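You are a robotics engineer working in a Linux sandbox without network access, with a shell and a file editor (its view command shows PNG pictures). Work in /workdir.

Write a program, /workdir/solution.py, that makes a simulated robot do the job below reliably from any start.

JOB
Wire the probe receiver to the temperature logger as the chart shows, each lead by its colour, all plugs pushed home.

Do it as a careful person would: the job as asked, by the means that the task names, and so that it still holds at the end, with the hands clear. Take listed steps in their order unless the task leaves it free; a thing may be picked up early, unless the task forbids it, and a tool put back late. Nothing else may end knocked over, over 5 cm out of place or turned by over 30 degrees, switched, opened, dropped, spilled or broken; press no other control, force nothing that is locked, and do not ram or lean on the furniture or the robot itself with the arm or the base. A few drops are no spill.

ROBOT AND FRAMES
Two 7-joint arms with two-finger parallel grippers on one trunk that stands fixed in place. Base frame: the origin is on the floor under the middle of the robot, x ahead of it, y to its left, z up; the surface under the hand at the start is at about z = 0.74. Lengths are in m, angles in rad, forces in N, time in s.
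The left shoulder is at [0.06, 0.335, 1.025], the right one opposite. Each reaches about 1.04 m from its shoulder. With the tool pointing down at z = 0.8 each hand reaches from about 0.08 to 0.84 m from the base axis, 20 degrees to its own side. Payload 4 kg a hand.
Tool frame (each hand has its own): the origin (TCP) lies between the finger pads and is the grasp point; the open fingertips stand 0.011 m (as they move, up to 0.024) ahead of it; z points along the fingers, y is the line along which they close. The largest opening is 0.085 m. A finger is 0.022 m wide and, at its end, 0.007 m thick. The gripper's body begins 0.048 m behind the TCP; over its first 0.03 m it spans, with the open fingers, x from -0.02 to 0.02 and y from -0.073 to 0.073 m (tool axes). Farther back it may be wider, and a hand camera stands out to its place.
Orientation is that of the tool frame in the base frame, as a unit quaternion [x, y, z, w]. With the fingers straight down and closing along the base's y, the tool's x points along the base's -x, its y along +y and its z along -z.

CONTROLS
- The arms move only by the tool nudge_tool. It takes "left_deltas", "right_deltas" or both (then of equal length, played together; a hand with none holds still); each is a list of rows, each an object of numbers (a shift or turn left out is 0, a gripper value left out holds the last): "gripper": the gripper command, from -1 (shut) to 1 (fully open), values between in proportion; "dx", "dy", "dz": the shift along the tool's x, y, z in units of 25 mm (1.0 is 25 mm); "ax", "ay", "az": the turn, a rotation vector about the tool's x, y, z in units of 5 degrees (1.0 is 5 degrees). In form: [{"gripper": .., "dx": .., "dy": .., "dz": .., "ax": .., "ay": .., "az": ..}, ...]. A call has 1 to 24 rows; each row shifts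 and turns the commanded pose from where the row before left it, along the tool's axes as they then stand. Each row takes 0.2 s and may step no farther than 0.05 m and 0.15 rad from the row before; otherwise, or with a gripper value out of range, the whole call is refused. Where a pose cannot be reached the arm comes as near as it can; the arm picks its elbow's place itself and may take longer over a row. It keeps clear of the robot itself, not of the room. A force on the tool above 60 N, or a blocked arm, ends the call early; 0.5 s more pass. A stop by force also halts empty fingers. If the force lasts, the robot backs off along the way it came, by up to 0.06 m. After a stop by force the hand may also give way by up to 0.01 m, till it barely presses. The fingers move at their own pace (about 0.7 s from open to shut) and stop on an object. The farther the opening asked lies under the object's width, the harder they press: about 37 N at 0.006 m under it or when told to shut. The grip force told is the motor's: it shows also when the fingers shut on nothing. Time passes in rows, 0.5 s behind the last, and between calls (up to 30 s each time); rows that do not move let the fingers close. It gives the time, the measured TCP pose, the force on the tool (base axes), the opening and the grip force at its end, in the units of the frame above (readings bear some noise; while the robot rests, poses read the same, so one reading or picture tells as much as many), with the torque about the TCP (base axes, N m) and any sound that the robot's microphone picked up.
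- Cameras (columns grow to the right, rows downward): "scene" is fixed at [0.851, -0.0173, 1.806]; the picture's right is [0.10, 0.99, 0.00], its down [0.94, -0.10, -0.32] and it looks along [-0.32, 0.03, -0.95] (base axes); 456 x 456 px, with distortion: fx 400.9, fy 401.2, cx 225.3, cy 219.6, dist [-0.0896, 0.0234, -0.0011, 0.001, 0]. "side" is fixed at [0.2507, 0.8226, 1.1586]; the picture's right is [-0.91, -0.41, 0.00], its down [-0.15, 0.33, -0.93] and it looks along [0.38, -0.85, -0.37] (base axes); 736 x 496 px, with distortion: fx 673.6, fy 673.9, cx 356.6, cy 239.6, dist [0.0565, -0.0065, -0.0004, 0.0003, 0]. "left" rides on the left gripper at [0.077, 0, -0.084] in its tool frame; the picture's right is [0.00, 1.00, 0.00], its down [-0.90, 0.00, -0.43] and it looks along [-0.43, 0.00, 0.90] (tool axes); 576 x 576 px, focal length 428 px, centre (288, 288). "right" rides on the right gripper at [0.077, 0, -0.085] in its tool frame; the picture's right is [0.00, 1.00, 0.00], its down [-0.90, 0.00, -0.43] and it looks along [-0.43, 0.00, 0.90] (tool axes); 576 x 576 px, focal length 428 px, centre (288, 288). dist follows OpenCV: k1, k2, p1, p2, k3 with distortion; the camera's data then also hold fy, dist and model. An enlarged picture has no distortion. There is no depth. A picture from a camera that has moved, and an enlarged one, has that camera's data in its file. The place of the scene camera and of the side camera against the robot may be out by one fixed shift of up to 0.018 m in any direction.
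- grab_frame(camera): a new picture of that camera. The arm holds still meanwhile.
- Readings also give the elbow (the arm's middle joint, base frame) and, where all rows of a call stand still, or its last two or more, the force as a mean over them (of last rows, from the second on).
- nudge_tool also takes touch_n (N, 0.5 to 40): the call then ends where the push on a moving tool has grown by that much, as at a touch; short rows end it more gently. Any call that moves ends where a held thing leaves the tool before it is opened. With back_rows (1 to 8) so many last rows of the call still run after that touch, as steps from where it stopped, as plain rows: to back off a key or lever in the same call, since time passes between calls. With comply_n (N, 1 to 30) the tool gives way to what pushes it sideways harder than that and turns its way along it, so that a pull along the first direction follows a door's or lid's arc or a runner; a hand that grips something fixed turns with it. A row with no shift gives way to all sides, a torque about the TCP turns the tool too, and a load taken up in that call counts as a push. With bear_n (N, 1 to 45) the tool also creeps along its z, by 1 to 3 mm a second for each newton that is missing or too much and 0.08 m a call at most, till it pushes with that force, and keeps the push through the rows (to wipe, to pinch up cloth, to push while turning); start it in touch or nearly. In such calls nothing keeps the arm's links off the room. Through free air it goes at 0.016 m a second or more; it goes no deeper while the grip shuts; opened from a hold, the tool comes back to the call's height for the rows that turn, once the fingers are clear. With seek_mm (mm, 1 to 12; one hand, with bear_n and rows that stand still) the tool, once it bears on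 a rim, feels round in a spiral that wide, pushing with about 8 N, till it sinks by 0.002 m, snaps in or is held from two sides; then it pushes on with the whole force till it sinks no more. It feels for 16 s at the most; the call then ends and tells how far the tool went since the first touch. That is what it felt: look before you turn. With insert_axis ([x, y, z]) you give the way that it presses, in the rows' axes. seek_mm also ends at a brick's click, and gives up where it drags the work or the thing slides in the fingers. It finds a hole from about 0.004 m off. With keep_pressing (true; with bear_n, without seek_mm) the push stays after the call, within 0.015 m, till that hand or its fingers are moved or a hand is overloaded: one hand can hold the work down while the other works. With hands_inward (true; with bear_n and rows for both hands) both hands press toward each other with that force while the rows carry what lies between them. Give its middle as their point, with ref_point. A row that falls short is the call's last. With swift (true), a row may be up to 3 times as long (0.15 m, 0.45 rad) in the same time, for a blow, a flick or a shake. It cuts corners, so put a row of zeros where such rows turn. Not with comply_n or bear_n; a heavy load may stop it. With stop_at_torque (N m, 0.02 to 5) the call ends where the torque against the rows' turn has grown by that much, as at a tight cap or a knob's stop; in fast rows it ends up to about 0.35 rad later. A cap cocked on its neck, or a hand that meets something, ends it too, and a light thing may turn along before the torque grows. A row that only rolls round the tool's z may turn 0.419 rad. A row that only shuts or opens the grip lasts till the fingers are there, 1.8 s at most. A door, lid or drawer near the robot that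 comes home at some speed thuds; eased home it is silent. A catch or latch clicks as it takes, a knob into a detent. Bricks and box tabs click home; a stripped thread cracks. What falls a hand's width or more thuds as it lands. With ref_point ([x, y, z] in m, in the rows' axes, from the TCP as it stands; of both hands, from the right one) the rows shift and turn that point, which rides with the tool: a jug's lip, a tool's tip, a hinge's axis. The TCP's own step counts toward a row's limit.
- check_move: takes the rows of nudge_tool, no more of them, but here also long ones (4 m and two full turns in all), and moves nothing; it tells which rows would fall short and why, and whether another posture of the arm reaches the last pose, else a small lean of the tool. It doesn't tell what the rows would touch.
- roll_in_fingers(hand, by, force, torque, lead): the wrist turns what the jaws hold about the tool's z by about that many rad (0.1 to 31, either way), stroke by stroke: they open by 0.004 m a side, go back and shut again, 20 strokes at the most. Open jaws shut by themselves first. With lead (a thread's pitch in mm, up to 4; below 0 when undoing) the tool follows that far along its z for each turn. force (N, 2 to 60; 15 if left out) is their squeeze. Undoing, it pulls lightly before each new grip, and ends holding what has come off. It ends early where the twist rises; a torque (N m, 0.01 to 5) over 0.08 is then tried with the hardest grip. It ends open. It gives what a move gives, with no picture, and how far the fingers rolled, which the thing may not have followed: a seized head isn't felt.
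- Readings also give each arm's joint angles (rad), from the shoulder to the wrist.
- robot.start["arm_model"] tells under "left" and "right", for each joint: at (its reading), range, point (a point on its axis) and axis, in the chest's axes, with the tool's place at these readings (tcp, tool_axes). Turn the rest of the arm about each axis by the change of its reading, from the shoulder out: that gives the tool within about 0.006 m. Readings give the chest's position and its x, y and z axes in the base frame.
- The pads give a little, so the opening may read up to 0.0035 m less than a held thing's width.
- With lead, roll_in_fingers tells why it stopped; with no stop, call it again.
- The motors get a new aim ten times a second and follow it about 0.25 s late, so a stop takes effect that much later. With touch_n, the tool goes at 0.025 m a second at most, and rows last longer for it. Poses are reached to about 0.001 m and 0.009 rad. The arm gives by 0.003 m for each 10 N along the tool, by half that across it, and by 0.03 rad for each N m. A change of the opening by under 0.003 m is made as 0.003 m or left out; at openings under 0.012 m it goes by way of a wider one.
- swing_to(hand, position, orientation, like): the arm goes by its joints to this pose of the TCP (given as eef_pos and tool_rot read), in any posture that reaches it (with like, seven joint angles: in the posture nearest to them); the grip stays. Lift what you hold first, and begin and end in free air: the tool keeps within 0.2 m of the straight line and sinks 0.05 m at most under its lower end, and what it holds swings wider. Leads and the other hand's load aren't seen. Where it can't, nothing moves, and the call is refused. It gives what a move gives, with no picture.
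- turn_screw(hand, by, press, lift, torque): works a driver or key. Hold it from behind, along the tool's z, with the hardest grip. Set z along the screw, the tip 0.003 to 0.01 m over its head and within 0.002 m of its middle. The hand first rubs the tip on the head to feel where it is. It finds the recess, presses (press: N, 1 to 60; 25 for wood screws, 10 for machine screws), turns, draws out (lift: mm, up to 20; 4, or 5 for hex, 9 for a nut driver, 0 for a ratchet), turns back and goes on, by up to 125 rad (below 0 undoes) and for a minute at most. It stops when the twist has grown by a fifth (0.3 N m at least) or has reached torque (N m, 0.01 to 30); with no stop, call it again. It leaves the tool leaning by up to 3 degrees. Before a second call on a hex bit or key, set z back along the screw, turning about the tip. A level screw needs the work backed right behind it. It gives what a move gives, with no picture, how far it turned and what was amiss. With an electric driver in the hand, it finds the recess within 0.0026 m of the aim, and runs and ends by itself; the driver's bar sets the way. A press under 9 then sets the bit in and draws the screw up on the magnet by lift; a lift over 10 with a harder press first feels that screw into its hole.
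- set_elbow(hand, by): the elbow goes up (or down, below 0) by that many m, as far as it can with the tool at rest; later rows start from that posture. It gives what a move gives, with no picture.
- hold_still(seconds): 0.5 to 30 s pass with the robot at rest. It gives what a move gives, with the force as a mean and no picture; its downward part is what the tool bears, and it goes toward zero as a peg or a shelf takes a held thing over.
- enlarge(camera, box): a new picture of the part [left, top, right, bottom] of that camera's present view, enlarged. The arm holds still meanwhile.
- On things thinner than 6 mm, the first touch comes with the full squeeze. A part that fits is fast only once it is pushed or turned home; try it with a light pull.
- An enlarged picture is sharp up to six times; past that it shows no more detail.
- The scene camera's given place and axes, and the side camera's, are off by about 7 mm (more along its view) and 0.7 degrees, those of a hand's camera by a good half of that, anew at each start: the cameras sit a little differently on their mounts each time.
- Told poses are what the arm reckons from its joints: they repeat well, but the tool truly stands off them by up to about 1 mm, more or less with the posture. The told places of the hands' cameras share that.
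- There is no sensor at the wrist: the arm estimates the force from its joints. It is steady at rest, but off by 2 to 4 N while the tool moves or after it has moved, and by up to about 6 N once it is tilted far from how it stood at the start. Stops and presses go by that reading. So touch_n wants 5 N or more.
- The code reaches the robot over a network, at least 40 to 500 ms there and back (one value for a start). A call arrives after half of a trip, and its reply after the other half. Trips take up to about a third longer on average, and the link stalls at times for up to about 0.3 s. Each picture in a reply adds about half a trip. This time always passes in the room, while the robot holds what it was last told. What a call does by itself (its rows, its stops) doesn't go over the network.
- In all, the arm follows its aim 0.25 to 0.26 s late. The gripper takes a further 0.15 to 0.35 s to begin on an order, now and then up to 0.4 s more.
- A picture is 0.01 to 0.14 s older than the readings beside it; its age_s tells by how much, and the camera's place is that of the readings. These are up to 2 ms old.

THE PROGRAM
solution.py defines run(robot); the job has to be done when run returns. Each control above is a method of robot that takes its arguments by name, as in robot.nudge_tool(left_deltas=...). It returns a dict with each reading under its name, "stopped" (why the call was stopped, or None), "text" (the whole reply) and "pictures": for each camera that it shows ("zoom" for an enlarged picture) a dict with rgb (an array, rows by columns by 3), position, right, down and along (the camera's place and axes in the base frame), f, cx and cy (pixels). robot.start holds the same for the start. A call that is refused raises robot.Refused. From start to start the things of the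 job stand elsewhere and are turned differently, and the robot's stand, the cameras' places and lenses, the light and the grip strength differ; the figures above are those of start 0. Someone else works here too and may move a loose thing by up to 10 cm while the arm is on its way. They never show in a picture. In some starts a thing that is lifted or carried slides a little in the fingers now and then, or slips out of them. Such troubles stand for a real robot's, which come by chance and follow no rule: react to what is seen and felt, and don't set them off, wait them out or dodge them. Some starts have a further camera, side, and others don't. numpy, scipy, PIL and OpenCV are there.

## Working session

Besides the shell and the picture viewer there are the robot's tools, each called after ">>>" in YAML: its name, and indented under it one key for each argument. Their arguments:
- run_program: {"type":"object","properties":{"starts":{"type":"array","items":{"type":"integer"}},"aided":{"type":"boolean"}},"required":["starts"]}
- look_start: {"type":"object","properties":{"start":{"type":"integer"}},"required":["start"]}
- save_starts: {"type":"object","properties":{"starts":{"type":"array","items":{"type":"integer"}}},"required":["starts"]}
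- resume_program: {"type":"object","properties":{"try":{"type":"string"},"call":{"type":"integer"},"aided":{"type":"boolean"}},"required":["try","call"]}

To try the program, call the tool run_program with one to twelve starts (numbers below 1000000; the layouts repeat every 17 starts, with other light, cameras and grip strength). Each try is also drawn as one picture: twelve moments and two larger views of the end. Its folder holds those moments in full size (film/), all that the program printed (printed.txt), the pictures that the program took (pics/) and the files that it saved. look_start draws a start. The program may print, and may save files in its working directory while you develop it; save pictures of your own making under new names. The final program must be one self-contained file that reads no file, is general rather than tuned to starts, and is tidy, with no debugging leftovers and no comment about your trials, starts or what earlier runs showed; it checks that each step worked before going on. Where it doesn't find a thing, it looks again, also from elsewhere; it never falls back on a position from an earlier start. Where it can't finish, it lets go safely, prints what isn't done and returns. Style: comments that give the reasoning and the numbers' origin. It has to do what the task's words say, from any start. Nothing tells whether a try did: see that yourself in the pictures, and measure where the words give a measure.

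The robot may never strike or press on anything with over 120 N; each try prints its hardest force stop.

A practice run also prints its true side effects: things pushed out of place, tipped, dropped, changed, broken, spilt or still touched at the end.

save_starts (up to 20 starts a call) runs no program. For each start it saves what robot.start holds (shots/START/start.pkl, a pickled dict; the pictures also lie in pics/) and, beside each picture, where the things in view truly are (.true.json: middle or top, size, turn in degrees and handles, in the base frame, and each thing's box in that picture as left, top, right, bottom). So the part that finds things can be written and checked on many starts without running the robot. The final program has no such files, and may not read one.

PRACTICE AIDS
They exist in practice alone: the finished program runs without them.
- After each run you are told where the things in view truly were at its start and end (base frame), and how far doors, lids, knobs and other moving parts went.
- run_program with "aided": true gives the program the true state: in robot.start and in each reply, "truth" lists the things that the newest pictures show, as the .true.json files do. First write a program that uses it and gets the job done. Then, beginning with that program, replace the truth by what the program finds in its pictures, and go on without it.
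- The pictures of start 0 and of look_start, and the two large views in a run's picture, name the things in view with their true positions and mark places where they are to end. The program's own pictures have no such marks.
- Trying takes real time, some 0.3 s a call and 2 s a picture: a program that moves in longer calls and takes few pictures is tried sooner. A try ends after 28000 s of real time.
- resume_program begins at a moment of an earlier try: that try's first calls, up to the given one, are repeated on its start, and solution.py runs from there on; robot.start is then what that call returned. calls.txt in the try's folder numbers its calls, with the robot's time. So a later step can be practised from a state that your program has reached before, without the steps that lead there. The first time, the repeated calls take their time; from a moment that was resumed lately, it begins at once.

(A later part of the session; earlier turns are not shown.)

View /workdir/v/scenes0.png

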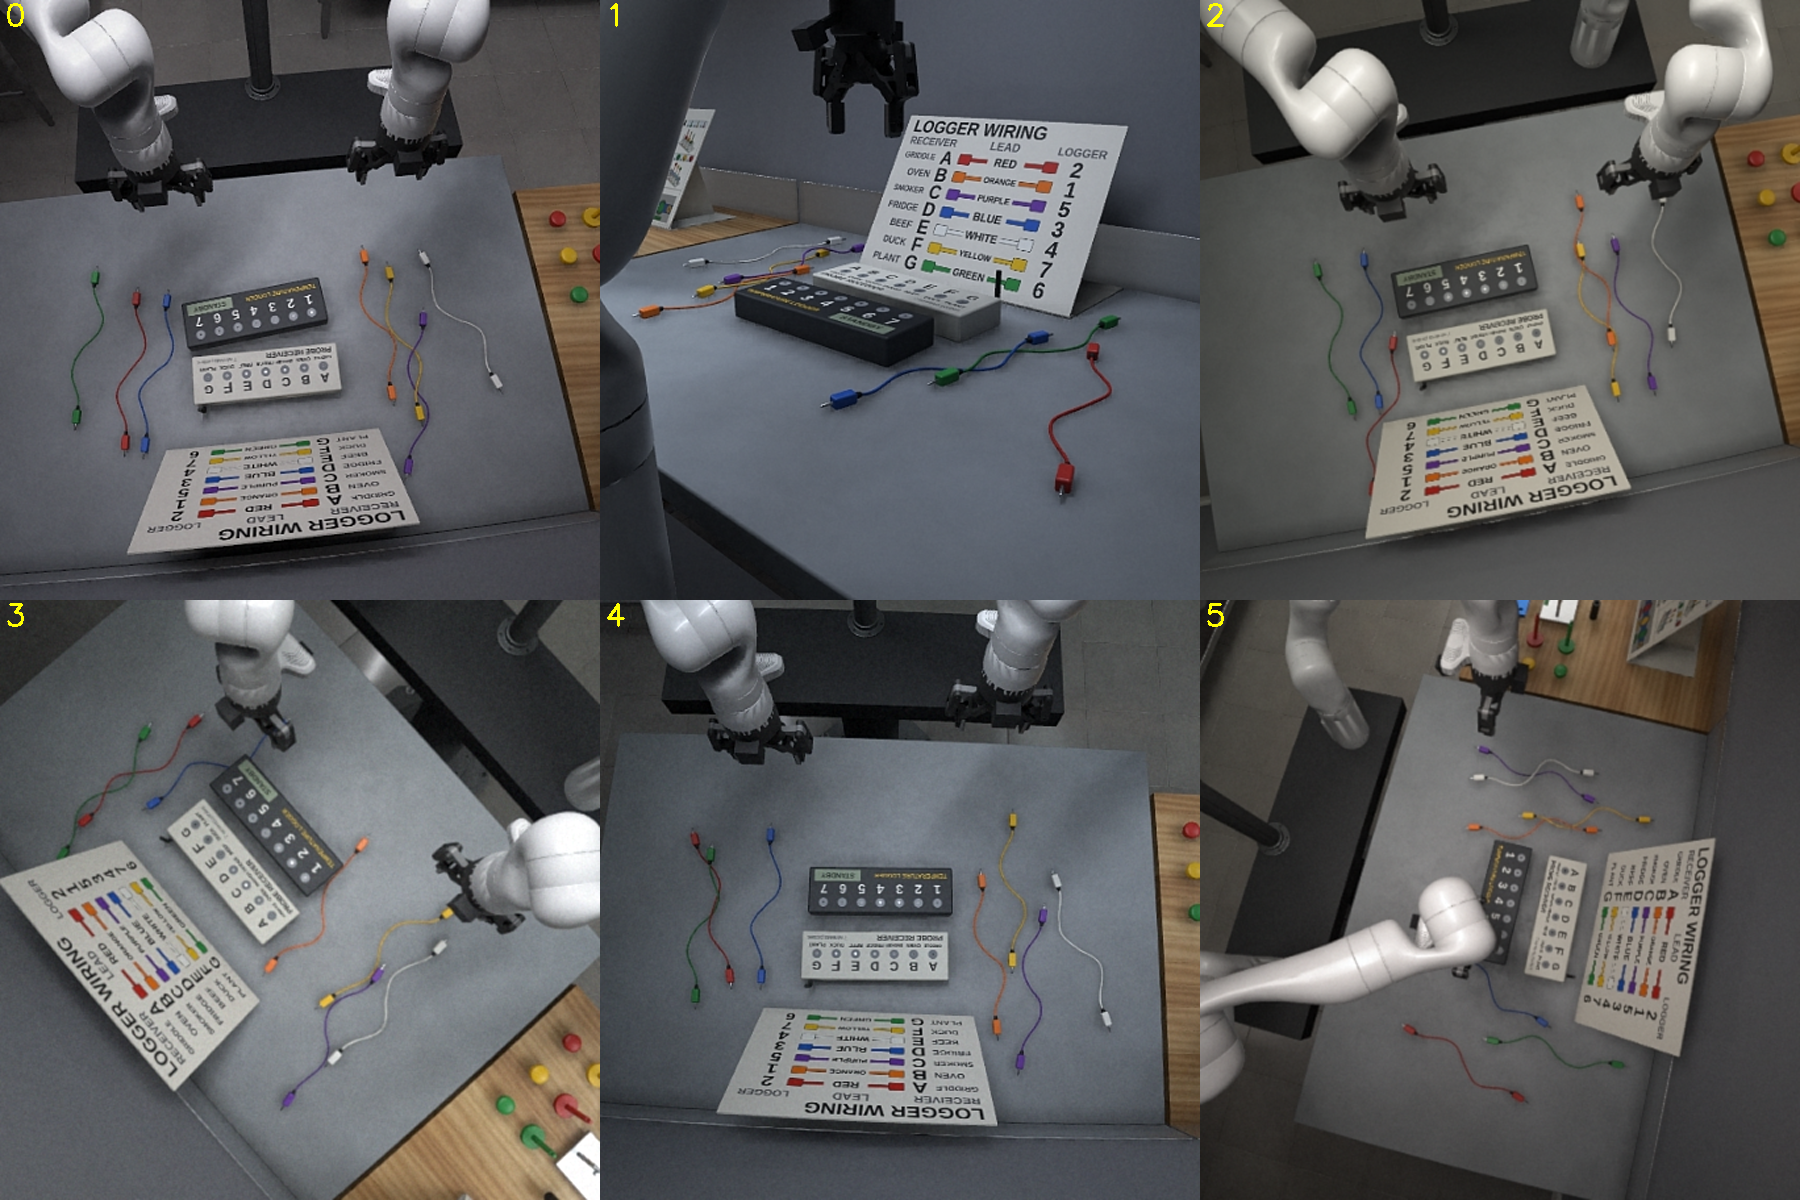

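View /workdir/v/scenes1.png

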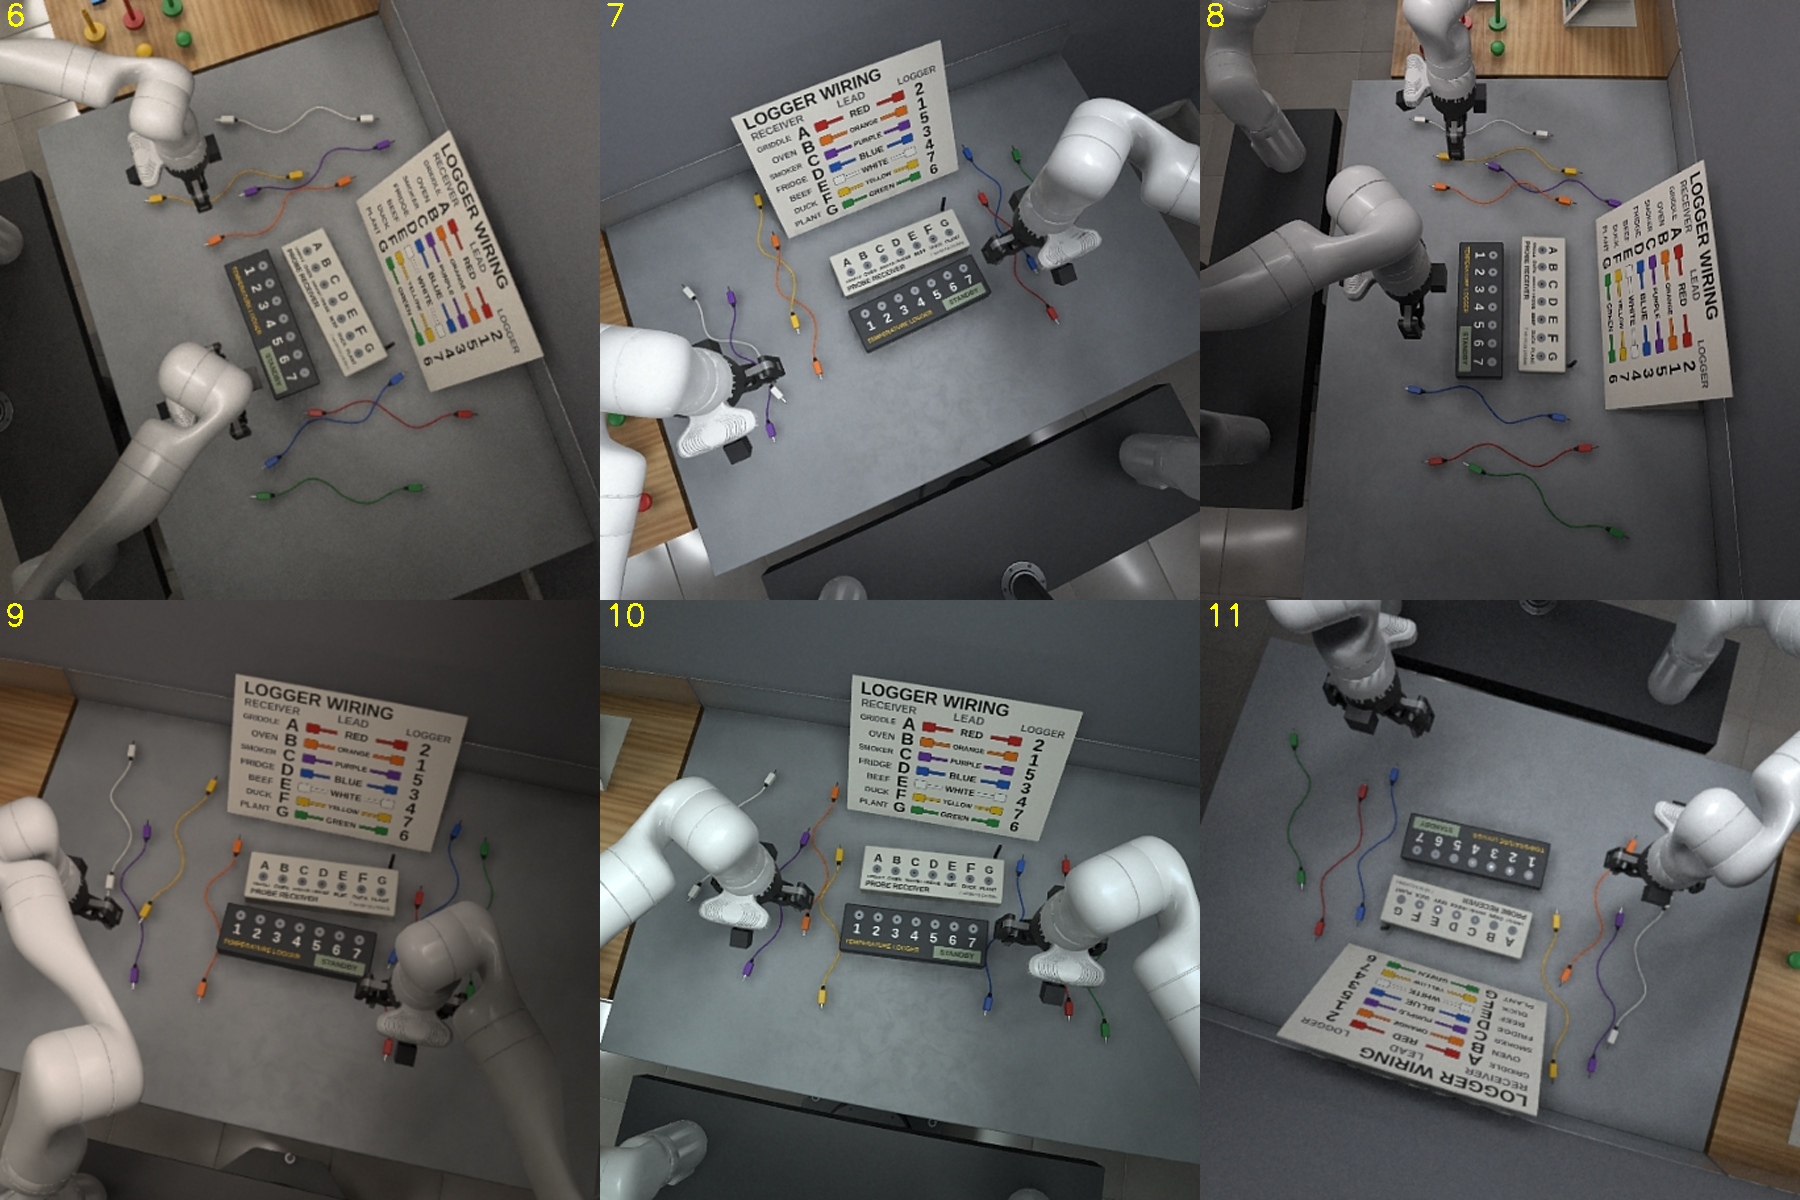

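View /workdir/v/scenes2.png

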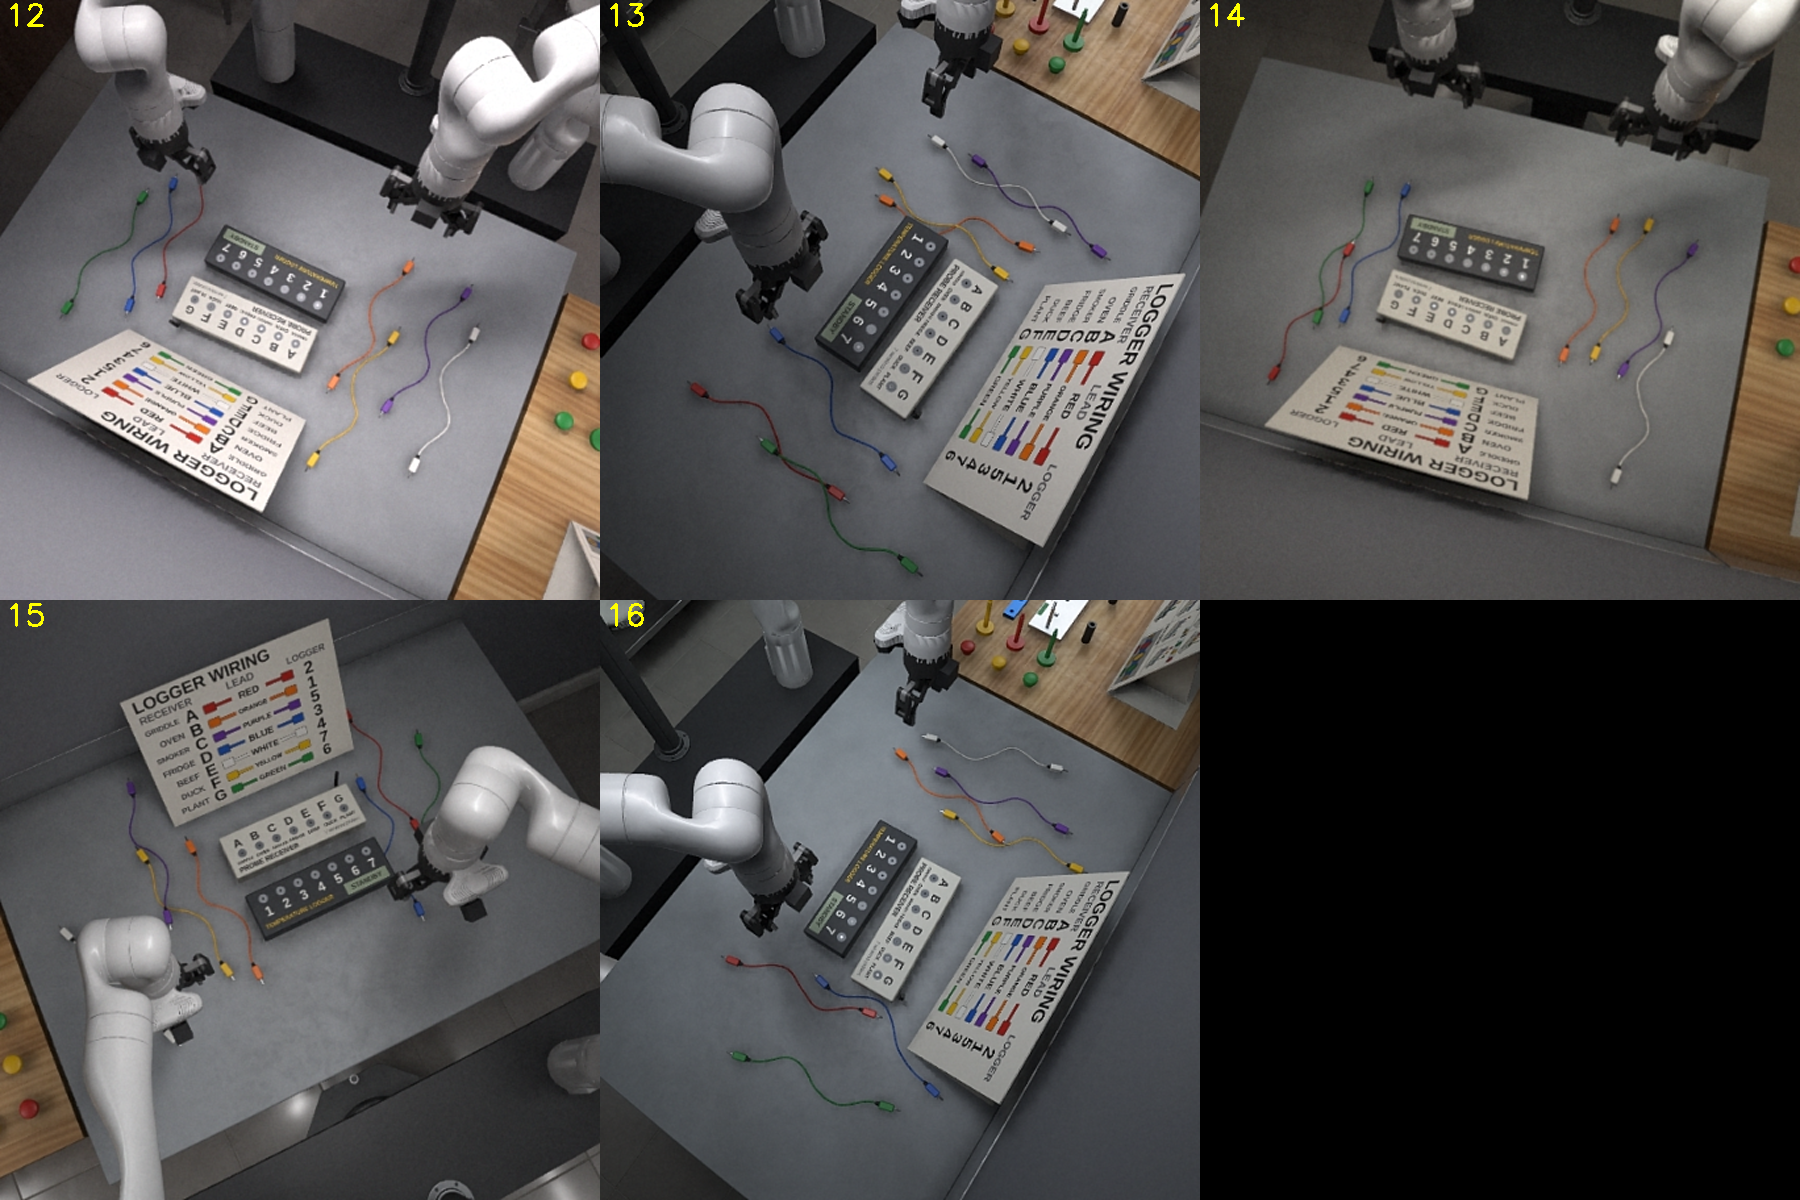

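```bash
cd /workdir; cat > solution.py <<'EOF'
import numpy as np, time, pickle
from scipy.spatial.transform import Rotation as Rot

def pose(r,h): return np.array(r[h+'_eef_pos']), Rot.from_quat(r[h+'_tool_rot']).as_matrix()
def rows_to(p0,R0,p1,R1,step=0.045,turn=0.14,grip=None):
    rv=Rot.from_matrix(R0.T@R1).as_rotvec()
    n=max(1,int(np.ceil(max(np.linalg.norm(p1-p0)/step,np.linalg.norm(rv)/turn))))
    rows=[];R=R0
    for i in range(n):
        d=R.T@(p1-p0)/n/0.025; a=np.degrees(rv/n)/5
        row=dict(dx=d[0],dy=d[1],dz=d[2],ax=a[0],ay=a[1],az=a[2])
        row={k:float(v) for k,v in row.items()}
        if grip is not None: row['gripper']=grip
        rows.append(row); R=R@Rot.from_rotvec(rv/n).as_matrix()
    return rows
DOWN=np.diag([-1.,1,-1])
def run(robot):
    r=robot.start
    print(r.get('truth'))
    def go(h,p,R,**k):
        nonlocal r
        rows=rows_to(*pose(r,h),np.array(p,float),R,**k)
        for i in range(0,len(rows),24):
            t=time.time()
            r=robot.nudge_tool(**{h+'_deltas':rows[i:i+24]})
            print('call',len(rows),time.time()-t,r['clock'],list(r['pictures']),r['stopped'],np.round(pose(r,h)[0]-p,4))
    go('right',[0.55,-0.03,0.95],DOWN)
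    print(r['text'])
    t=time.time(); g=robot.grab_frame(camera='right'); print(time.time()-t); print(g['text']); print(g.keys())
    t=time.time(); g=robot.enlarge(camera='right',box=[100,50,476,426]); print(time.time()-t); print(g['text']); print({k:v for k,v in g['pictures']['zoom'].items() if k!='rgb'},g['pictures']['zoom']['rgb'].shape)
    go('right',[0.55,-0.03,0.95],Rot.from_euler('y',-35,degrees=True).as_matrix()@DOWN)
    robot.grab_frame(camera='right')
    robot.enlarge(camera='side',box=[250,50,600,400])
    go('right',[0.48,-0.28,0.82],DOWN)
    robot.grab_frame(camera='right')
    go('left',[0.48,0.05,0.9],Rot.from_euler('z',-90,degrees=True).as_matrix()@Rot.from_euler('y',-50,degrees=True).as_matrix()@DOWN)
    robot.grab_frame(camera='left')
    print(r['text'])
EOF
```

```text
(no output)
```

>>> run_program:
  starts: [0]
  aided: true

```text
start 0: the program ran to its end; ended at 10 s after 10 calls; force stops 0; side effects: none; picture: runs/002_start0/film.png
truly, at the start (base frame, m): red lead middle [0.619, -0.327, 0.742]; red plug middle [0.77, -0.341, 0.747], turned -95.0 degrees; red plug middle [0.468, -0.314, 0.747], turned -95.0 degrees; orange lead middle [0.575, 0.19, 0.742]; orange plug middle [0.726, 0.196, 0.747], turned -88.0 degrees; orange plug middle [0.423, 0.183, 0.747], turned -88.0 degrees; purple lead middle [0.725, 0.249, 0.743]; purple plug middle [0.87, 0.205, 0.747], turned -108.0 degrees; purple plug middle [0.576, 0.286, 0.747], turned -102.0 degrees; blue lead middle [0.629, -0.275, 0.742]; blue plug middle [0.778, -0.302, 0.747], turned -100.0 degrees; blue plug middle [0.479, -0.248, 0.747], turned -100.0 degrees; white lead middle [0.585, 0.363, 0.742]; white plug middle [0.728, 0.413, 0.747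], turned -71.0 degrees; white plug middle [0.443, 0.312, 0.747], turned -71.0 degrees; yellow lead middle [0.619, 0.237, 0.743]
truly, at the end (base frame, m): red lead middle [0.619, -0.327, 0.742]; red plug middle [0.77, -0.341, 0.747], turned -95.0 degrees; red plug middle [0.468, -0.314, 0.747], turned -95.0 degrees; orange lead middle [0.575, 0.19, 0.742]; orange plug middle [0.726, 0.196, 0.747], turned -88.0 degrees; orange plug middle [0.423, 0.183, 0.747], turned -88.0 degrees; purple lead middle [0.725, 0.249, 0.743]; purple plug middle [0.87, 0.205, 0.747], turned -108.0 degrees; purple plug middle [0.576, 0.286, 0.747], turned -102.0 degrees; blue lead middle [0.629, -0.275, 0.742]; blue plug middle [0.778, -0.302, 0.747], turned -100.0 degrees; blue plug middle [0.479, -0.248, 0.747], turned -100.0 degrees; white lead middle [0.585, 0.363, 0.742]; white plug middle [0.728, 0.413, 0.747], turned -71.0 degrees; white plug middle [0.443, 0.312, 0.747], turned -71.0 degrees; yellow lead middle [0.619, 0.237, 0.743]
49, 0.232, 0.747], [0.749, 0.243, 0.748], [0.749, 0.243, 0.748]], 'top_z': 0.748}]
call 5 1.154029130935669 1.7 [] None [-0.0006  0.     -0.0005]
clock: 1.7
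left_eef_pos: [0.4194, 0.1887, 1.0788]
left_tool_rot: [0.0, 1.0, 0.0, 0.0]
left_wrist_force: [0.6, 1.2, -0.1]
left_wrist_torque: [-0.21, 0.08, -0.01]
left_grip_width: 0.0853
left_grip_force: 0.0
left_joint angles: [-0.038, 0.218, -0.518, 1.536, 0.11, 1.415, 2.655]
left_elbow: [0.1479, 0.3402, 1.436]
right_eef_pos: [0.5494, -0.03, 0.9495]
right_tool_rot: [-0.001, 1.0, -0.002, -0.002]
right_wrist_force: [1.2, 0.3, -0.2]
right_wrist_torque: [-0.06, 0.29, -0.03]
right_grip_width: 0.0853
right_grip_force: 0.1
right_joint angles: [0.25, 0.794, -0.653, 1.126, 0.459, 1.365, 2.299]
right_elbow: [0.3498, -0.263, 1.3219]
right joints allow a turn about the tool's z of: [6.109, -0.873]
chest position: [0.0002, -0.0002, 1.0249]
chest axes: [[1.0, 0.0001, 0.0], [-0.0001, 1.0, 0.0], [0.0, 0.0, 1.0]]
0.7180266380310059
taken
dict_keys(['stopped', 'text', 'taken', 'truth', 'pictures'])
0.6867289543151855
1.53 times; it has an f, cx and cy of its own
{'position': array([ 0.4725, -0.0296,  1.034 ]), 'right': array([-2.2e-03,  1.0e+00,  9.0e-04]), 'down': array([0.9027, 0.0016, 0.4301]), 'along': array([ 0.4301,  0.0018, -0.9027]), 'f': 655.3, 'cx': 288.0, 'cy': 364.6, 'age_s': 0.035} (576, 576, 3)
call 5 1.1286287307739258 3.6 [] None [ 0.0002 -0.0006  0.0015]
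call 7 1.2406260967254639 5.8 [] None [ 0.0004  0.0003 -0.0004]
call 13 2.699697494506836 9.9 [] None [-0.0069  0.0153  0.0189]
clock: 9.9
left_eef_pos: [0.4731, 0.0653, 0.9189]
left_tool_rot: [0.585, 0.713, -0.274, 0.274]
left_wrist_force: [2.4, -0.8, 0.5]
left_wrist_torque: [0.24, 0.28, -0.2]
left_grip_width: 0.0853
left_grip_force: 0.1
left_joint angles: [-0.407, 1.852, -2.297, 1.972, 1.567, 1.545, 3.056]
left_elbow: [0.4261, 0.5049, 0.9131]
left hand out of reach, approached as far as the arm can: row 12 (row 12: joint 7 at its end (1 is at the shoulder); short by 0.008 m and 0.052 rad)
right_eef_pos: [0.4805, -0.2795, 0.8195]
right_tool_rot: [-0.001, 1.0, 0.001, 0.001]
right_wrist_force: [0.0, 0.4, 1.2]
right_wrist_torque: [-0.05, 0.1, -0.11]
right_grip_width: 0.0853
right_grip_force: 0.0
right_joint angles: [-0.286, 0.67, -0.595, 1.887, 0.536, 0.747, 2.532]
right_elbow: [0.306, -0.4091, 1.357]
left joints allow a turn about the tool's z of: [0.0, -6.109]
chest position: [0.0001, -0.0002, 1.0249]
chest axes: [[1.0, 0.0, 0.0], [0.0, 1.0, 0.0], [0.0, 0.0, 1.0]]
```

```bash
cd /workdir; ls runs/002_start0 runs/002_start0/*/; cat runs/002_start0/calls.txt | cut -c1-200; cd runs/002_start0/pics; python3 -c "
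import cv2,glob,numpy as np
fs=sorted(glob.glob('*.png'));print(fs)
ims=[cv2.resize(cv2.imread(f),(640,640)) for f in fs if not f.startswith('000')]
while len(ims)%3: ims.append(ims[0]*0)
cv2.imwrite('/workdir/v/a.png',np.vstack([np.hstack(ims[i:i+3]) for i in range(0,len(ims),3)]))"
```

```text
runs/002_start0:
calls.txt
film
film.png
pics
printed.txt
solution.py

runs/002_start0/film/:
00_0s.png
01_0s.png
02_0s.png
03_6s.png
04_6s.png
05_6s.png
06_6s.png
07_6s.png
08_6s.png
09_10s.png
10_10s.png
11_10s.png

runs/002_start0/pics/:
000_left.json
000_left.png
000_right.json
000_right.png
000_scene.json
000_scene.png
000_side.json
000_side.png
002_right.json
002_right.png
003_zoom.json
003_zoom.png
005_right.json
005_right.png
006_zoom.json
006_zoom.png
009_right.json
009_right.png
011_left.json
011_left.png
1 1.7 s nudge_tool
2 1.8 s grab_frame
3 1.9 s enlarge
4 3.6 s nudge_tool
5 3.6 s grab_frame
6 3.7 s enlarge
7 5.8 s nudge_tool
8 5.8 s grab_frame
9 9.9 s nudge_tool
10 10.0 s grab_frame
['000_left.png', '000_right.png', '000_scene.png', '000_side.png', '002_right.png', '003_zoom.png', '005_right.png', '006_zoom.png', '009_right.png', '011_left.png']
```

View /workdir/v/a.png

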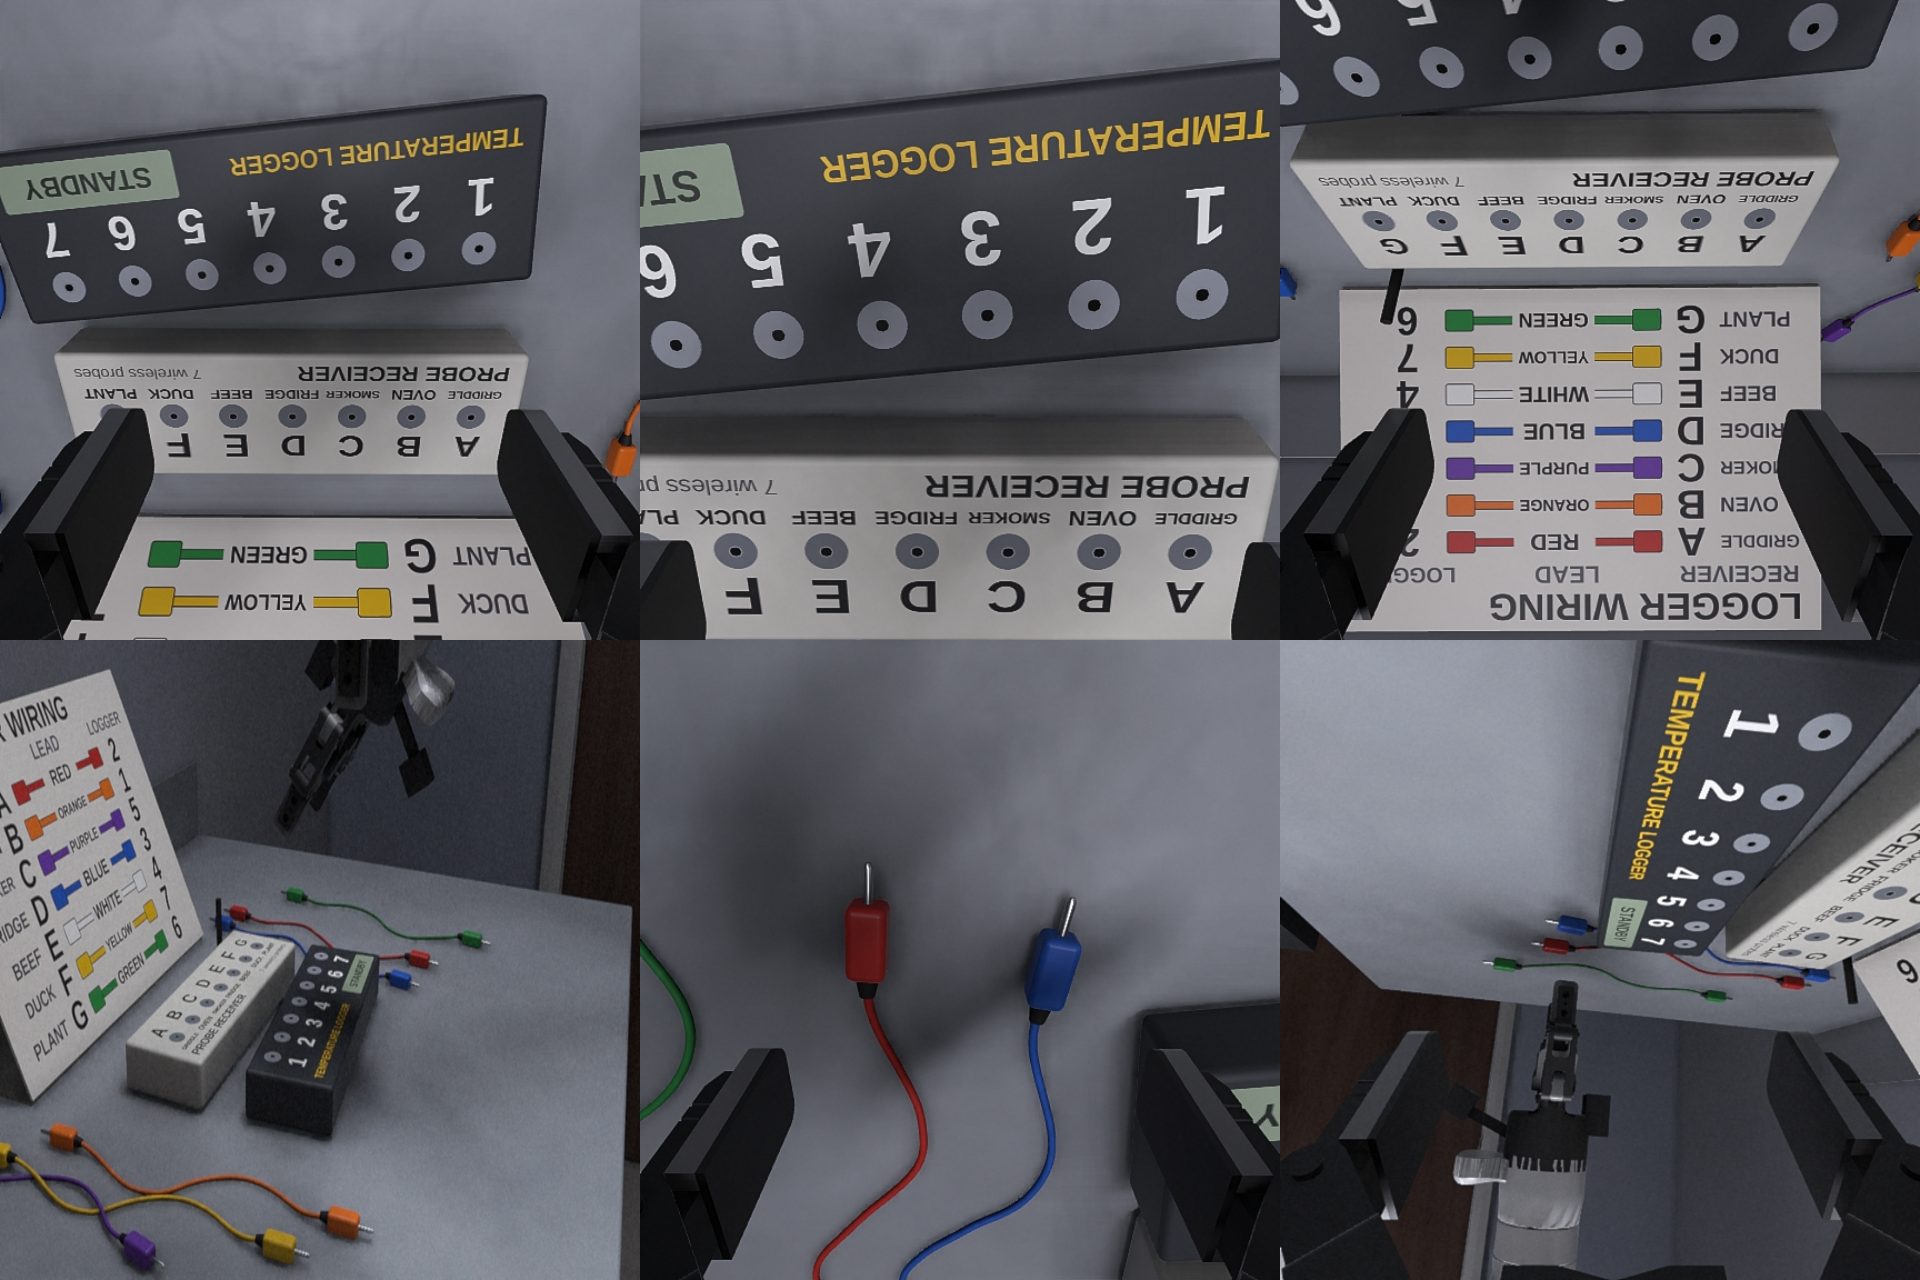

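View /workdir/runs/002_start0/film.png

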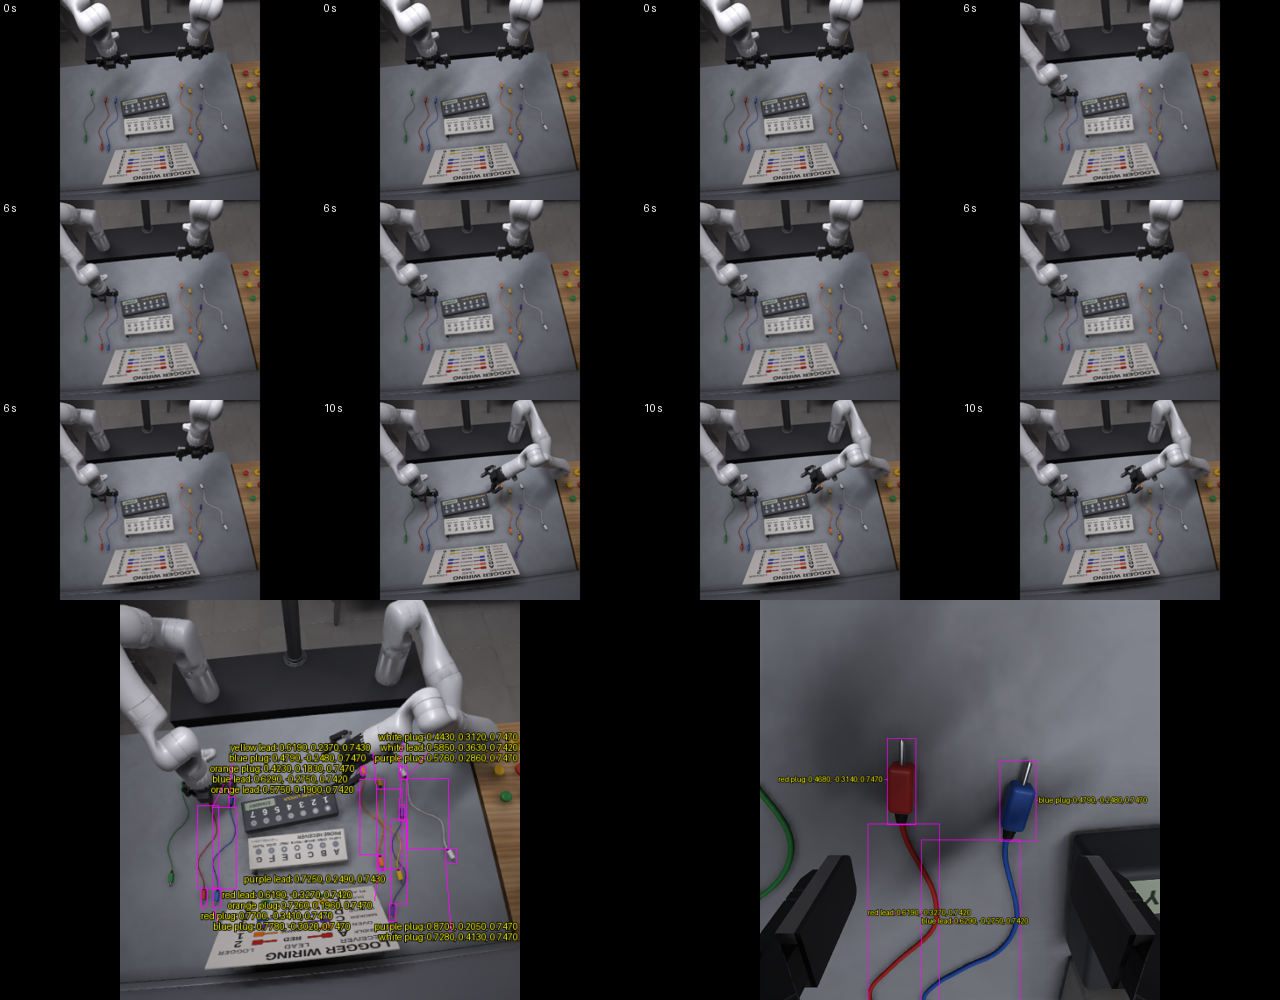

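```bash
cd /workdir; cat > dev.py <<'EOF'
import json,cv2,numpy as np,pickle,glob
def load(path):
    d=json.load(open(path.replace('.png','.json')))
    d={k:(np.array(v,float) if isinstance(v,list) else v) for k,v in d.items()}
    d['rgb']=cv2.imread(path)[:,:,::-1].copy()
    return d
def ray(p,u,v):
    d=p['right']*(u-p['cx'])/p['f']+p['down']*(v-p['cy'])/p['f']+p['along']
    return d/np.linalg.norm(d)
def tri(obs):
    A=np.zeros((3,3));b=np.zeros(3)
    for p,u,v in obs:
        d=ray(p,u,v);M=np.eye(3)-np.outer(d,d);A+=M;b+=M@p['position']
    return np.linalg.solve(A,b)
def onz(p,u,v,z):
    d=ray(p,u,v);return p['position']+d*(z-p['position'][2])/d[2]
def sheet(files,out='v/a.png',n=3,size=600):
    ims=[]
    for f in files:
        im=cv2.imread(f) if isinstance(f,str) else f
        h,w=im.shape[:2];s=size/max(h,w)
        im=cv2.resize(im,None,fx=s,fy=s,interpolation=cv2.INTER_AREA if s<1 else cv2.INTER_CUBIC)
        c=np.zeros((size,size,3),np.uint8);c[:im.shape[0],:im.shape[1]]=im[:size,:size]
        if isinstance(f,str): cv2.putText(c,f.split('/')[-1][:-4],(5,18),0,0.55,(0,255,255),1,cv2.LINE_AA)
        ims.append(c)
    while len(ims)%n: ims.append(ims[0]*0)
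    cv2.imwrite(out,np.vstack([np.hstack(ims[i:i+n]) for i in range(0,len(ims),n)]))
EOF
python3 -c "
from dev import *
np.set_printoptions(precision=4,suppress=True)
D='runs/002_start0/pics/'
a=load(D+'002_right.png');b=load(D+'005_right.png');c=load(D+'011_left.png');e=load(D+'009_right.png');z=load(D+'000_right.png')
k=0.9
L=[(479,248),(408,255),(338,262),(269,268),(202,275),(135,281),(69,287)]
L2=[(1813,27),(1715,38),(1620,48),(1530,58),(1441,68),(1356,77)]
L3=[(1824,733),(1781,797),(1751,843),(1728,877),(1711,905),(1697,926),(1686,944)]
L0=[(510,304),(471,307),(432,310),(394,314),(356,317),(318,320),(281,323)]
for i in range(7):
    print(tri([(a,L[i][0]*k,L[i][1]*k),(c,(L3[i][0]-1280)*k,(L3[i][1]-640)*k)]), tri([(a,L[i][0]*k,L[i][1]*k),(b,(L2[i][0]-1280)*k,L2[i][1]*k)]) if i<6 else '',onz(a,L[i][0]*k,L[i][1]*k,0.78))
R=[(470,417),(411,417),(352,417),(292,416),(233,416),(174,416)]
R2=[(1759,219),(1695,219),(1632,220),(1569,220),(1505,220),(1442,221)]
for i in range(6): print(tri([(a,R[i][0]*k,R[i][1]*k),(b,(R2[i][0]-1280)*k,R2[i][1]*k)]),onz(a,R[i][0]*k,R[i][1]*k,0.78))
print('logger corners',[onz(a,u*k,v*k,0.78) for u,v in [(546,96),(531,275),(33,321)]])
print('rec corners',[onz(b,(u-1280)*k,v*k,0.78) for u,v in [(1838,158),(1785,263),(1365,267),(1291,162)]])
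print('chart',[onz(b,(u-1280)*k,v*k,0.742) for u,v in [(1820,287),(1340,291)]])
print('red',[onz(e,(u-640)*k,(v-640)*k,0.747) for u,v in [(868,863),(868,903),(867,983),(868,997)]])
print('red top',[onz(e,(u-640)*k,(v-640)*k,0.754) for u,v in [(845,940),(888,940),(866,905),(866,983)]])
cv2.imwrite('v/a.png',np.hstack([cv2.resize(e['rgb'][180:360,160:420,::-1],None,fx=4,fy=4,interpolation=cv2.INTER_CUBIC),cv2.resize(c['rgb'][290:560,130:330,::-1],(533,720),interpolation=cv2.INTER_CUBIC)]))
"
```

```text
[0.5474 0.0565 0.7848] [0.5512 0.0607 0.7734] [0.5493 0.0583 0.78  ]
[0.5521 0.0187 0.7827] [0.5554 0.0207 0.7735] [0.5534 0.0194 0.78  ]
[ 0.557  -0.0196  0.7809] [ 0.5601 -0.0192  0.7723] [ 0.5575 -0.0195  0.78  ]
[ 0.5615 -0.0584  0.7789] [ 0.5634 -0.0587  0.7737] [ 0.5612 -0.0582  0.78  ]
[ 0.5661 -0.0967  0.7786] [ 0.5676 -0.0982  0.7739] [ 0.5654 -0.0964  0.78  ]
[ 0.5709 -0.1362  0.7768] [ 0.5711 -0.1374  0.7746] [ 0.5692 -0.135   0.78  ]
[ 0.5755 -0.1756  0.7759]  [ 0.5729 -0.1734  0.78  ]
[0.6666 0.071  0.776 ] [0.6637 0.0691 0.78  ]
[0.668  0.0317 0.7743] [0.6638 0.0304 0.78  ]
[ 0.6674 -0.0079  0.7753] [ 0.6639 -0.0083  0.78  ]
[ 0.6663 -0.0477  0.7759] [ 0.6632 -0.0476  0.78  ]
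[ 0.6674 -0.0876  0.7745] [ 0.6633 -0.0863  0.78  ]
[ 0.6668 -0.1267  0.7754] [ 0.6634 -0.1249  0.78  ]
logger corners [array([0.4733, 0.0796, 0.78  ]), array([0.565, 0.09 , 0.78 ]), array([ 0.5946, -0.1996,  0.78  ])]
rec corners [array([0.6148, 0.0972, 0.78  ]), array([0.7078, 0.1007, 0.78  ]), array([ 0.7085, -0.1918,  0.78  ]), array([ 0.6147, -0.19  ,  0.78  ])]
chart [array([0.7971, 0.1699, 0.742 ]), array([ 0.7971, -0.2614,  0.742 ])]
red [array([ 0.4426, -0.3099,  0.747 ]), array([ 0.4565, -0.311 ,  0.747 ]), array([ 0.4877, -0.3139,  0.747 ]), array([ 0.4937, -0.314 ,  0.747 ])]
red top [array([ 0.4673, -0.3185,  0.754 ]), array([ 0.4674, -0.3039,  0.754 ]), array([ 0.4548, -0.3104,  0.754 ]), array([ 0.484 , -0.3128,  0.754 ])]
```

View /workdir/v/a.png

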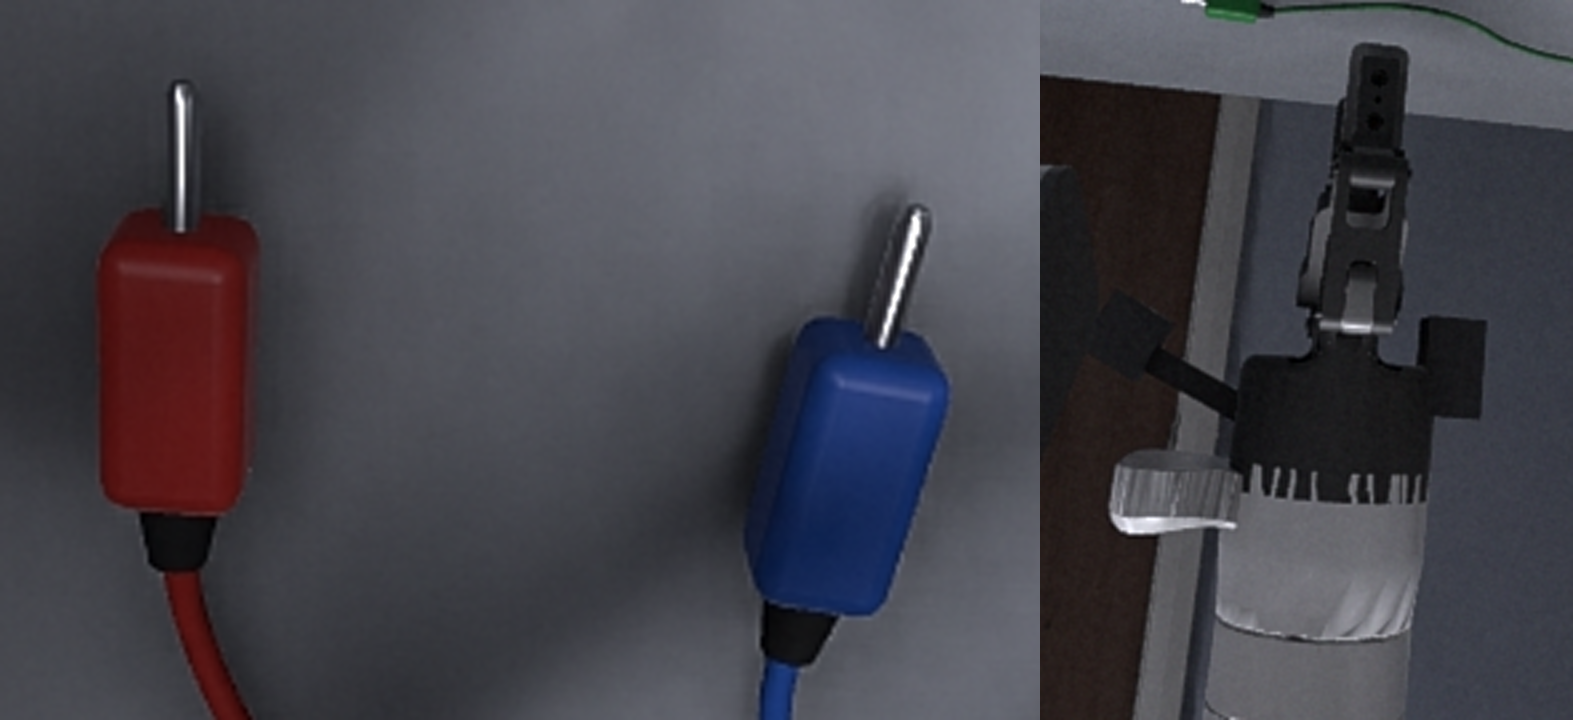

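```bash
cd /workdir; cat > lib0.py <<'EOF'
import numpy as np, time, pickle
from scipy.spatial.transform import Rotation as Rot
np.set_printoptions(precision=4,suppress=True,linewidth=160)
UP=np.array([0,0,1.])
def unit(v): v=np.asarray(v,float); return v/np.linalg.norm(v)
def pose(r,h): return np.array(r[h+'_eef_pos']), Rot.from_quat(r[h+'_tool_rot']).as_matrix()
def rows_to(p0,R0,p1,R1,step=0.04,turn=0.13,grip=None):
    rv=Rot.from_matrix(R0.T@R1).as_rotvec()
    n=max(1,int(np.ceil(max(np.linalg.norm(p1-p0)/step,np.linalg.norm(rv)/turn))))
    rows=[];R=R0
    for i in range(n):
        d=R.T@(p1-p0)/n/0.025; a=np.degrees(rv/n)/5
        row=dict(dx=d[0],dy=d[1],dz=d[2],ax=a[0],ay=a[1],az=a[2])
        row={k:float(v) for k,v in row.items()}
        if grip is not None: row['gripper']=grip
        rows.append(row); R=R@Rot.from_rotvec(rv/n).as_matrix()
    return rows
DOWN=np.diag([-1.,1,-1])
def toolR(pin,up,th):
    th=np.radians(th); pin=unit(pin); up=unit(up)
    z=pin*np.sin(th)-up*np.cos(th); x=pin*np.cos(th)+up*np.sin(th)
    return np.column_stack([x,np.cross(z,x),z])
def hd(deg): return np.array([np.cos(np.radians(deg)),np.sin(np.radians(deg)),0])
def G(w): return float(np.clip(w/0.085*2-1,-1,1))
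class B:
    def __init__(s,robot): s.robot=robot; s.r=robot.start
    def go(s,h,p,R=None,step=0.04,turn=0.13,grip=None,**kw):
        p=np.array(p,float)
        if R is None: R=pose(s.r,h)[1]
        rows=rows_to(*pose(s.r,h),p,R,step,turn,grip)
        for i in range(0,len(rows),24):
            s.r=s.robot.nudge_tool(**{h+'_deltas':rows[i:i+24]},**kw)
        s.show(h,p,R)
    def show(s,h,p=None,R=None):
        r=s.r;P,Q=pose(r,h)
        extra=[l for l in r['text'].split('\n') if not any(l.startswith(k) for k in ('clock','left_','right_','chest','left joints','right joints'))]
        print('t',r['clock'],h,P,'err',None if p is None else ((P-p)*1000).round(1),None if R is None else np.degrees(Rot.from_matrix(Q@R.T).as_rotvec()).round(1),'F',r[h+'_wrist_force'],'w',r[h+'_grip_width'],r[h+'_grip_force'],'q',np.round(r[h+'_joint angles'],2),r['stopped'],extra)
    def grip(s,h,g):
        s.r=s.robot.nudge_tool(**{h+'_deltas':[{'gripper':g}]}); s.show(h)
EOF
cat lib0.py > solution.py; cat >> solution.py <<'EOF'
def run(robot):
    b=B(robot);h='right'
    def pics():
        robot.grab_frame(camera='right');robot.enlarge(camera='side',box=[200,20,640,420]); robot.grab_frame(camera='left')
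    b.go('left',[0.45,0.25,0.95],toolR(hd(-70),UP,60)@np.diag([-1,-1,1.]) if False else Rot.from_euler('x',-55,degrees=True).as_matrix()@DOWN)
    pin=hd(175); c=np.array([0.468,-0.314,0.747])-0.003*pin
    R=toolR(pin,UP,45)
    t=c+np.array([0,0,0.0])-0.012*R[:,2]+0.006*UP
    b.go(h,t+[0,0,0.06],R,grip=G(0.04))
    robot.grab_frame(camera='right')
    b.go(h,t,R,step=0.01,touch_n=8)
    robot.grab_frame(camera='right')
    b.grip(h,-1)
    robot.grab_frame(camera='right')
    b.go(h,t+[0,0,0.1],R,step=0.02)
    pics()
    b.go(h,[0.45,-0.15,1.12],R,step=0.02)
    pics()
    R=toolR(-UP,hd(180),45)
    b.go(h,[0.45,-0.15,1.12],R,step=0.02)
    pics()
    b.go(h,[0.555,0.02,1.1],R,step=0.02)
    b.go(h,[0.555,0.02,0.84],R,step=0.02)
    pics()
    robot.enlarge(camera='right',box=[188,188,388,388])
EOF
```

```text
(no output)
```

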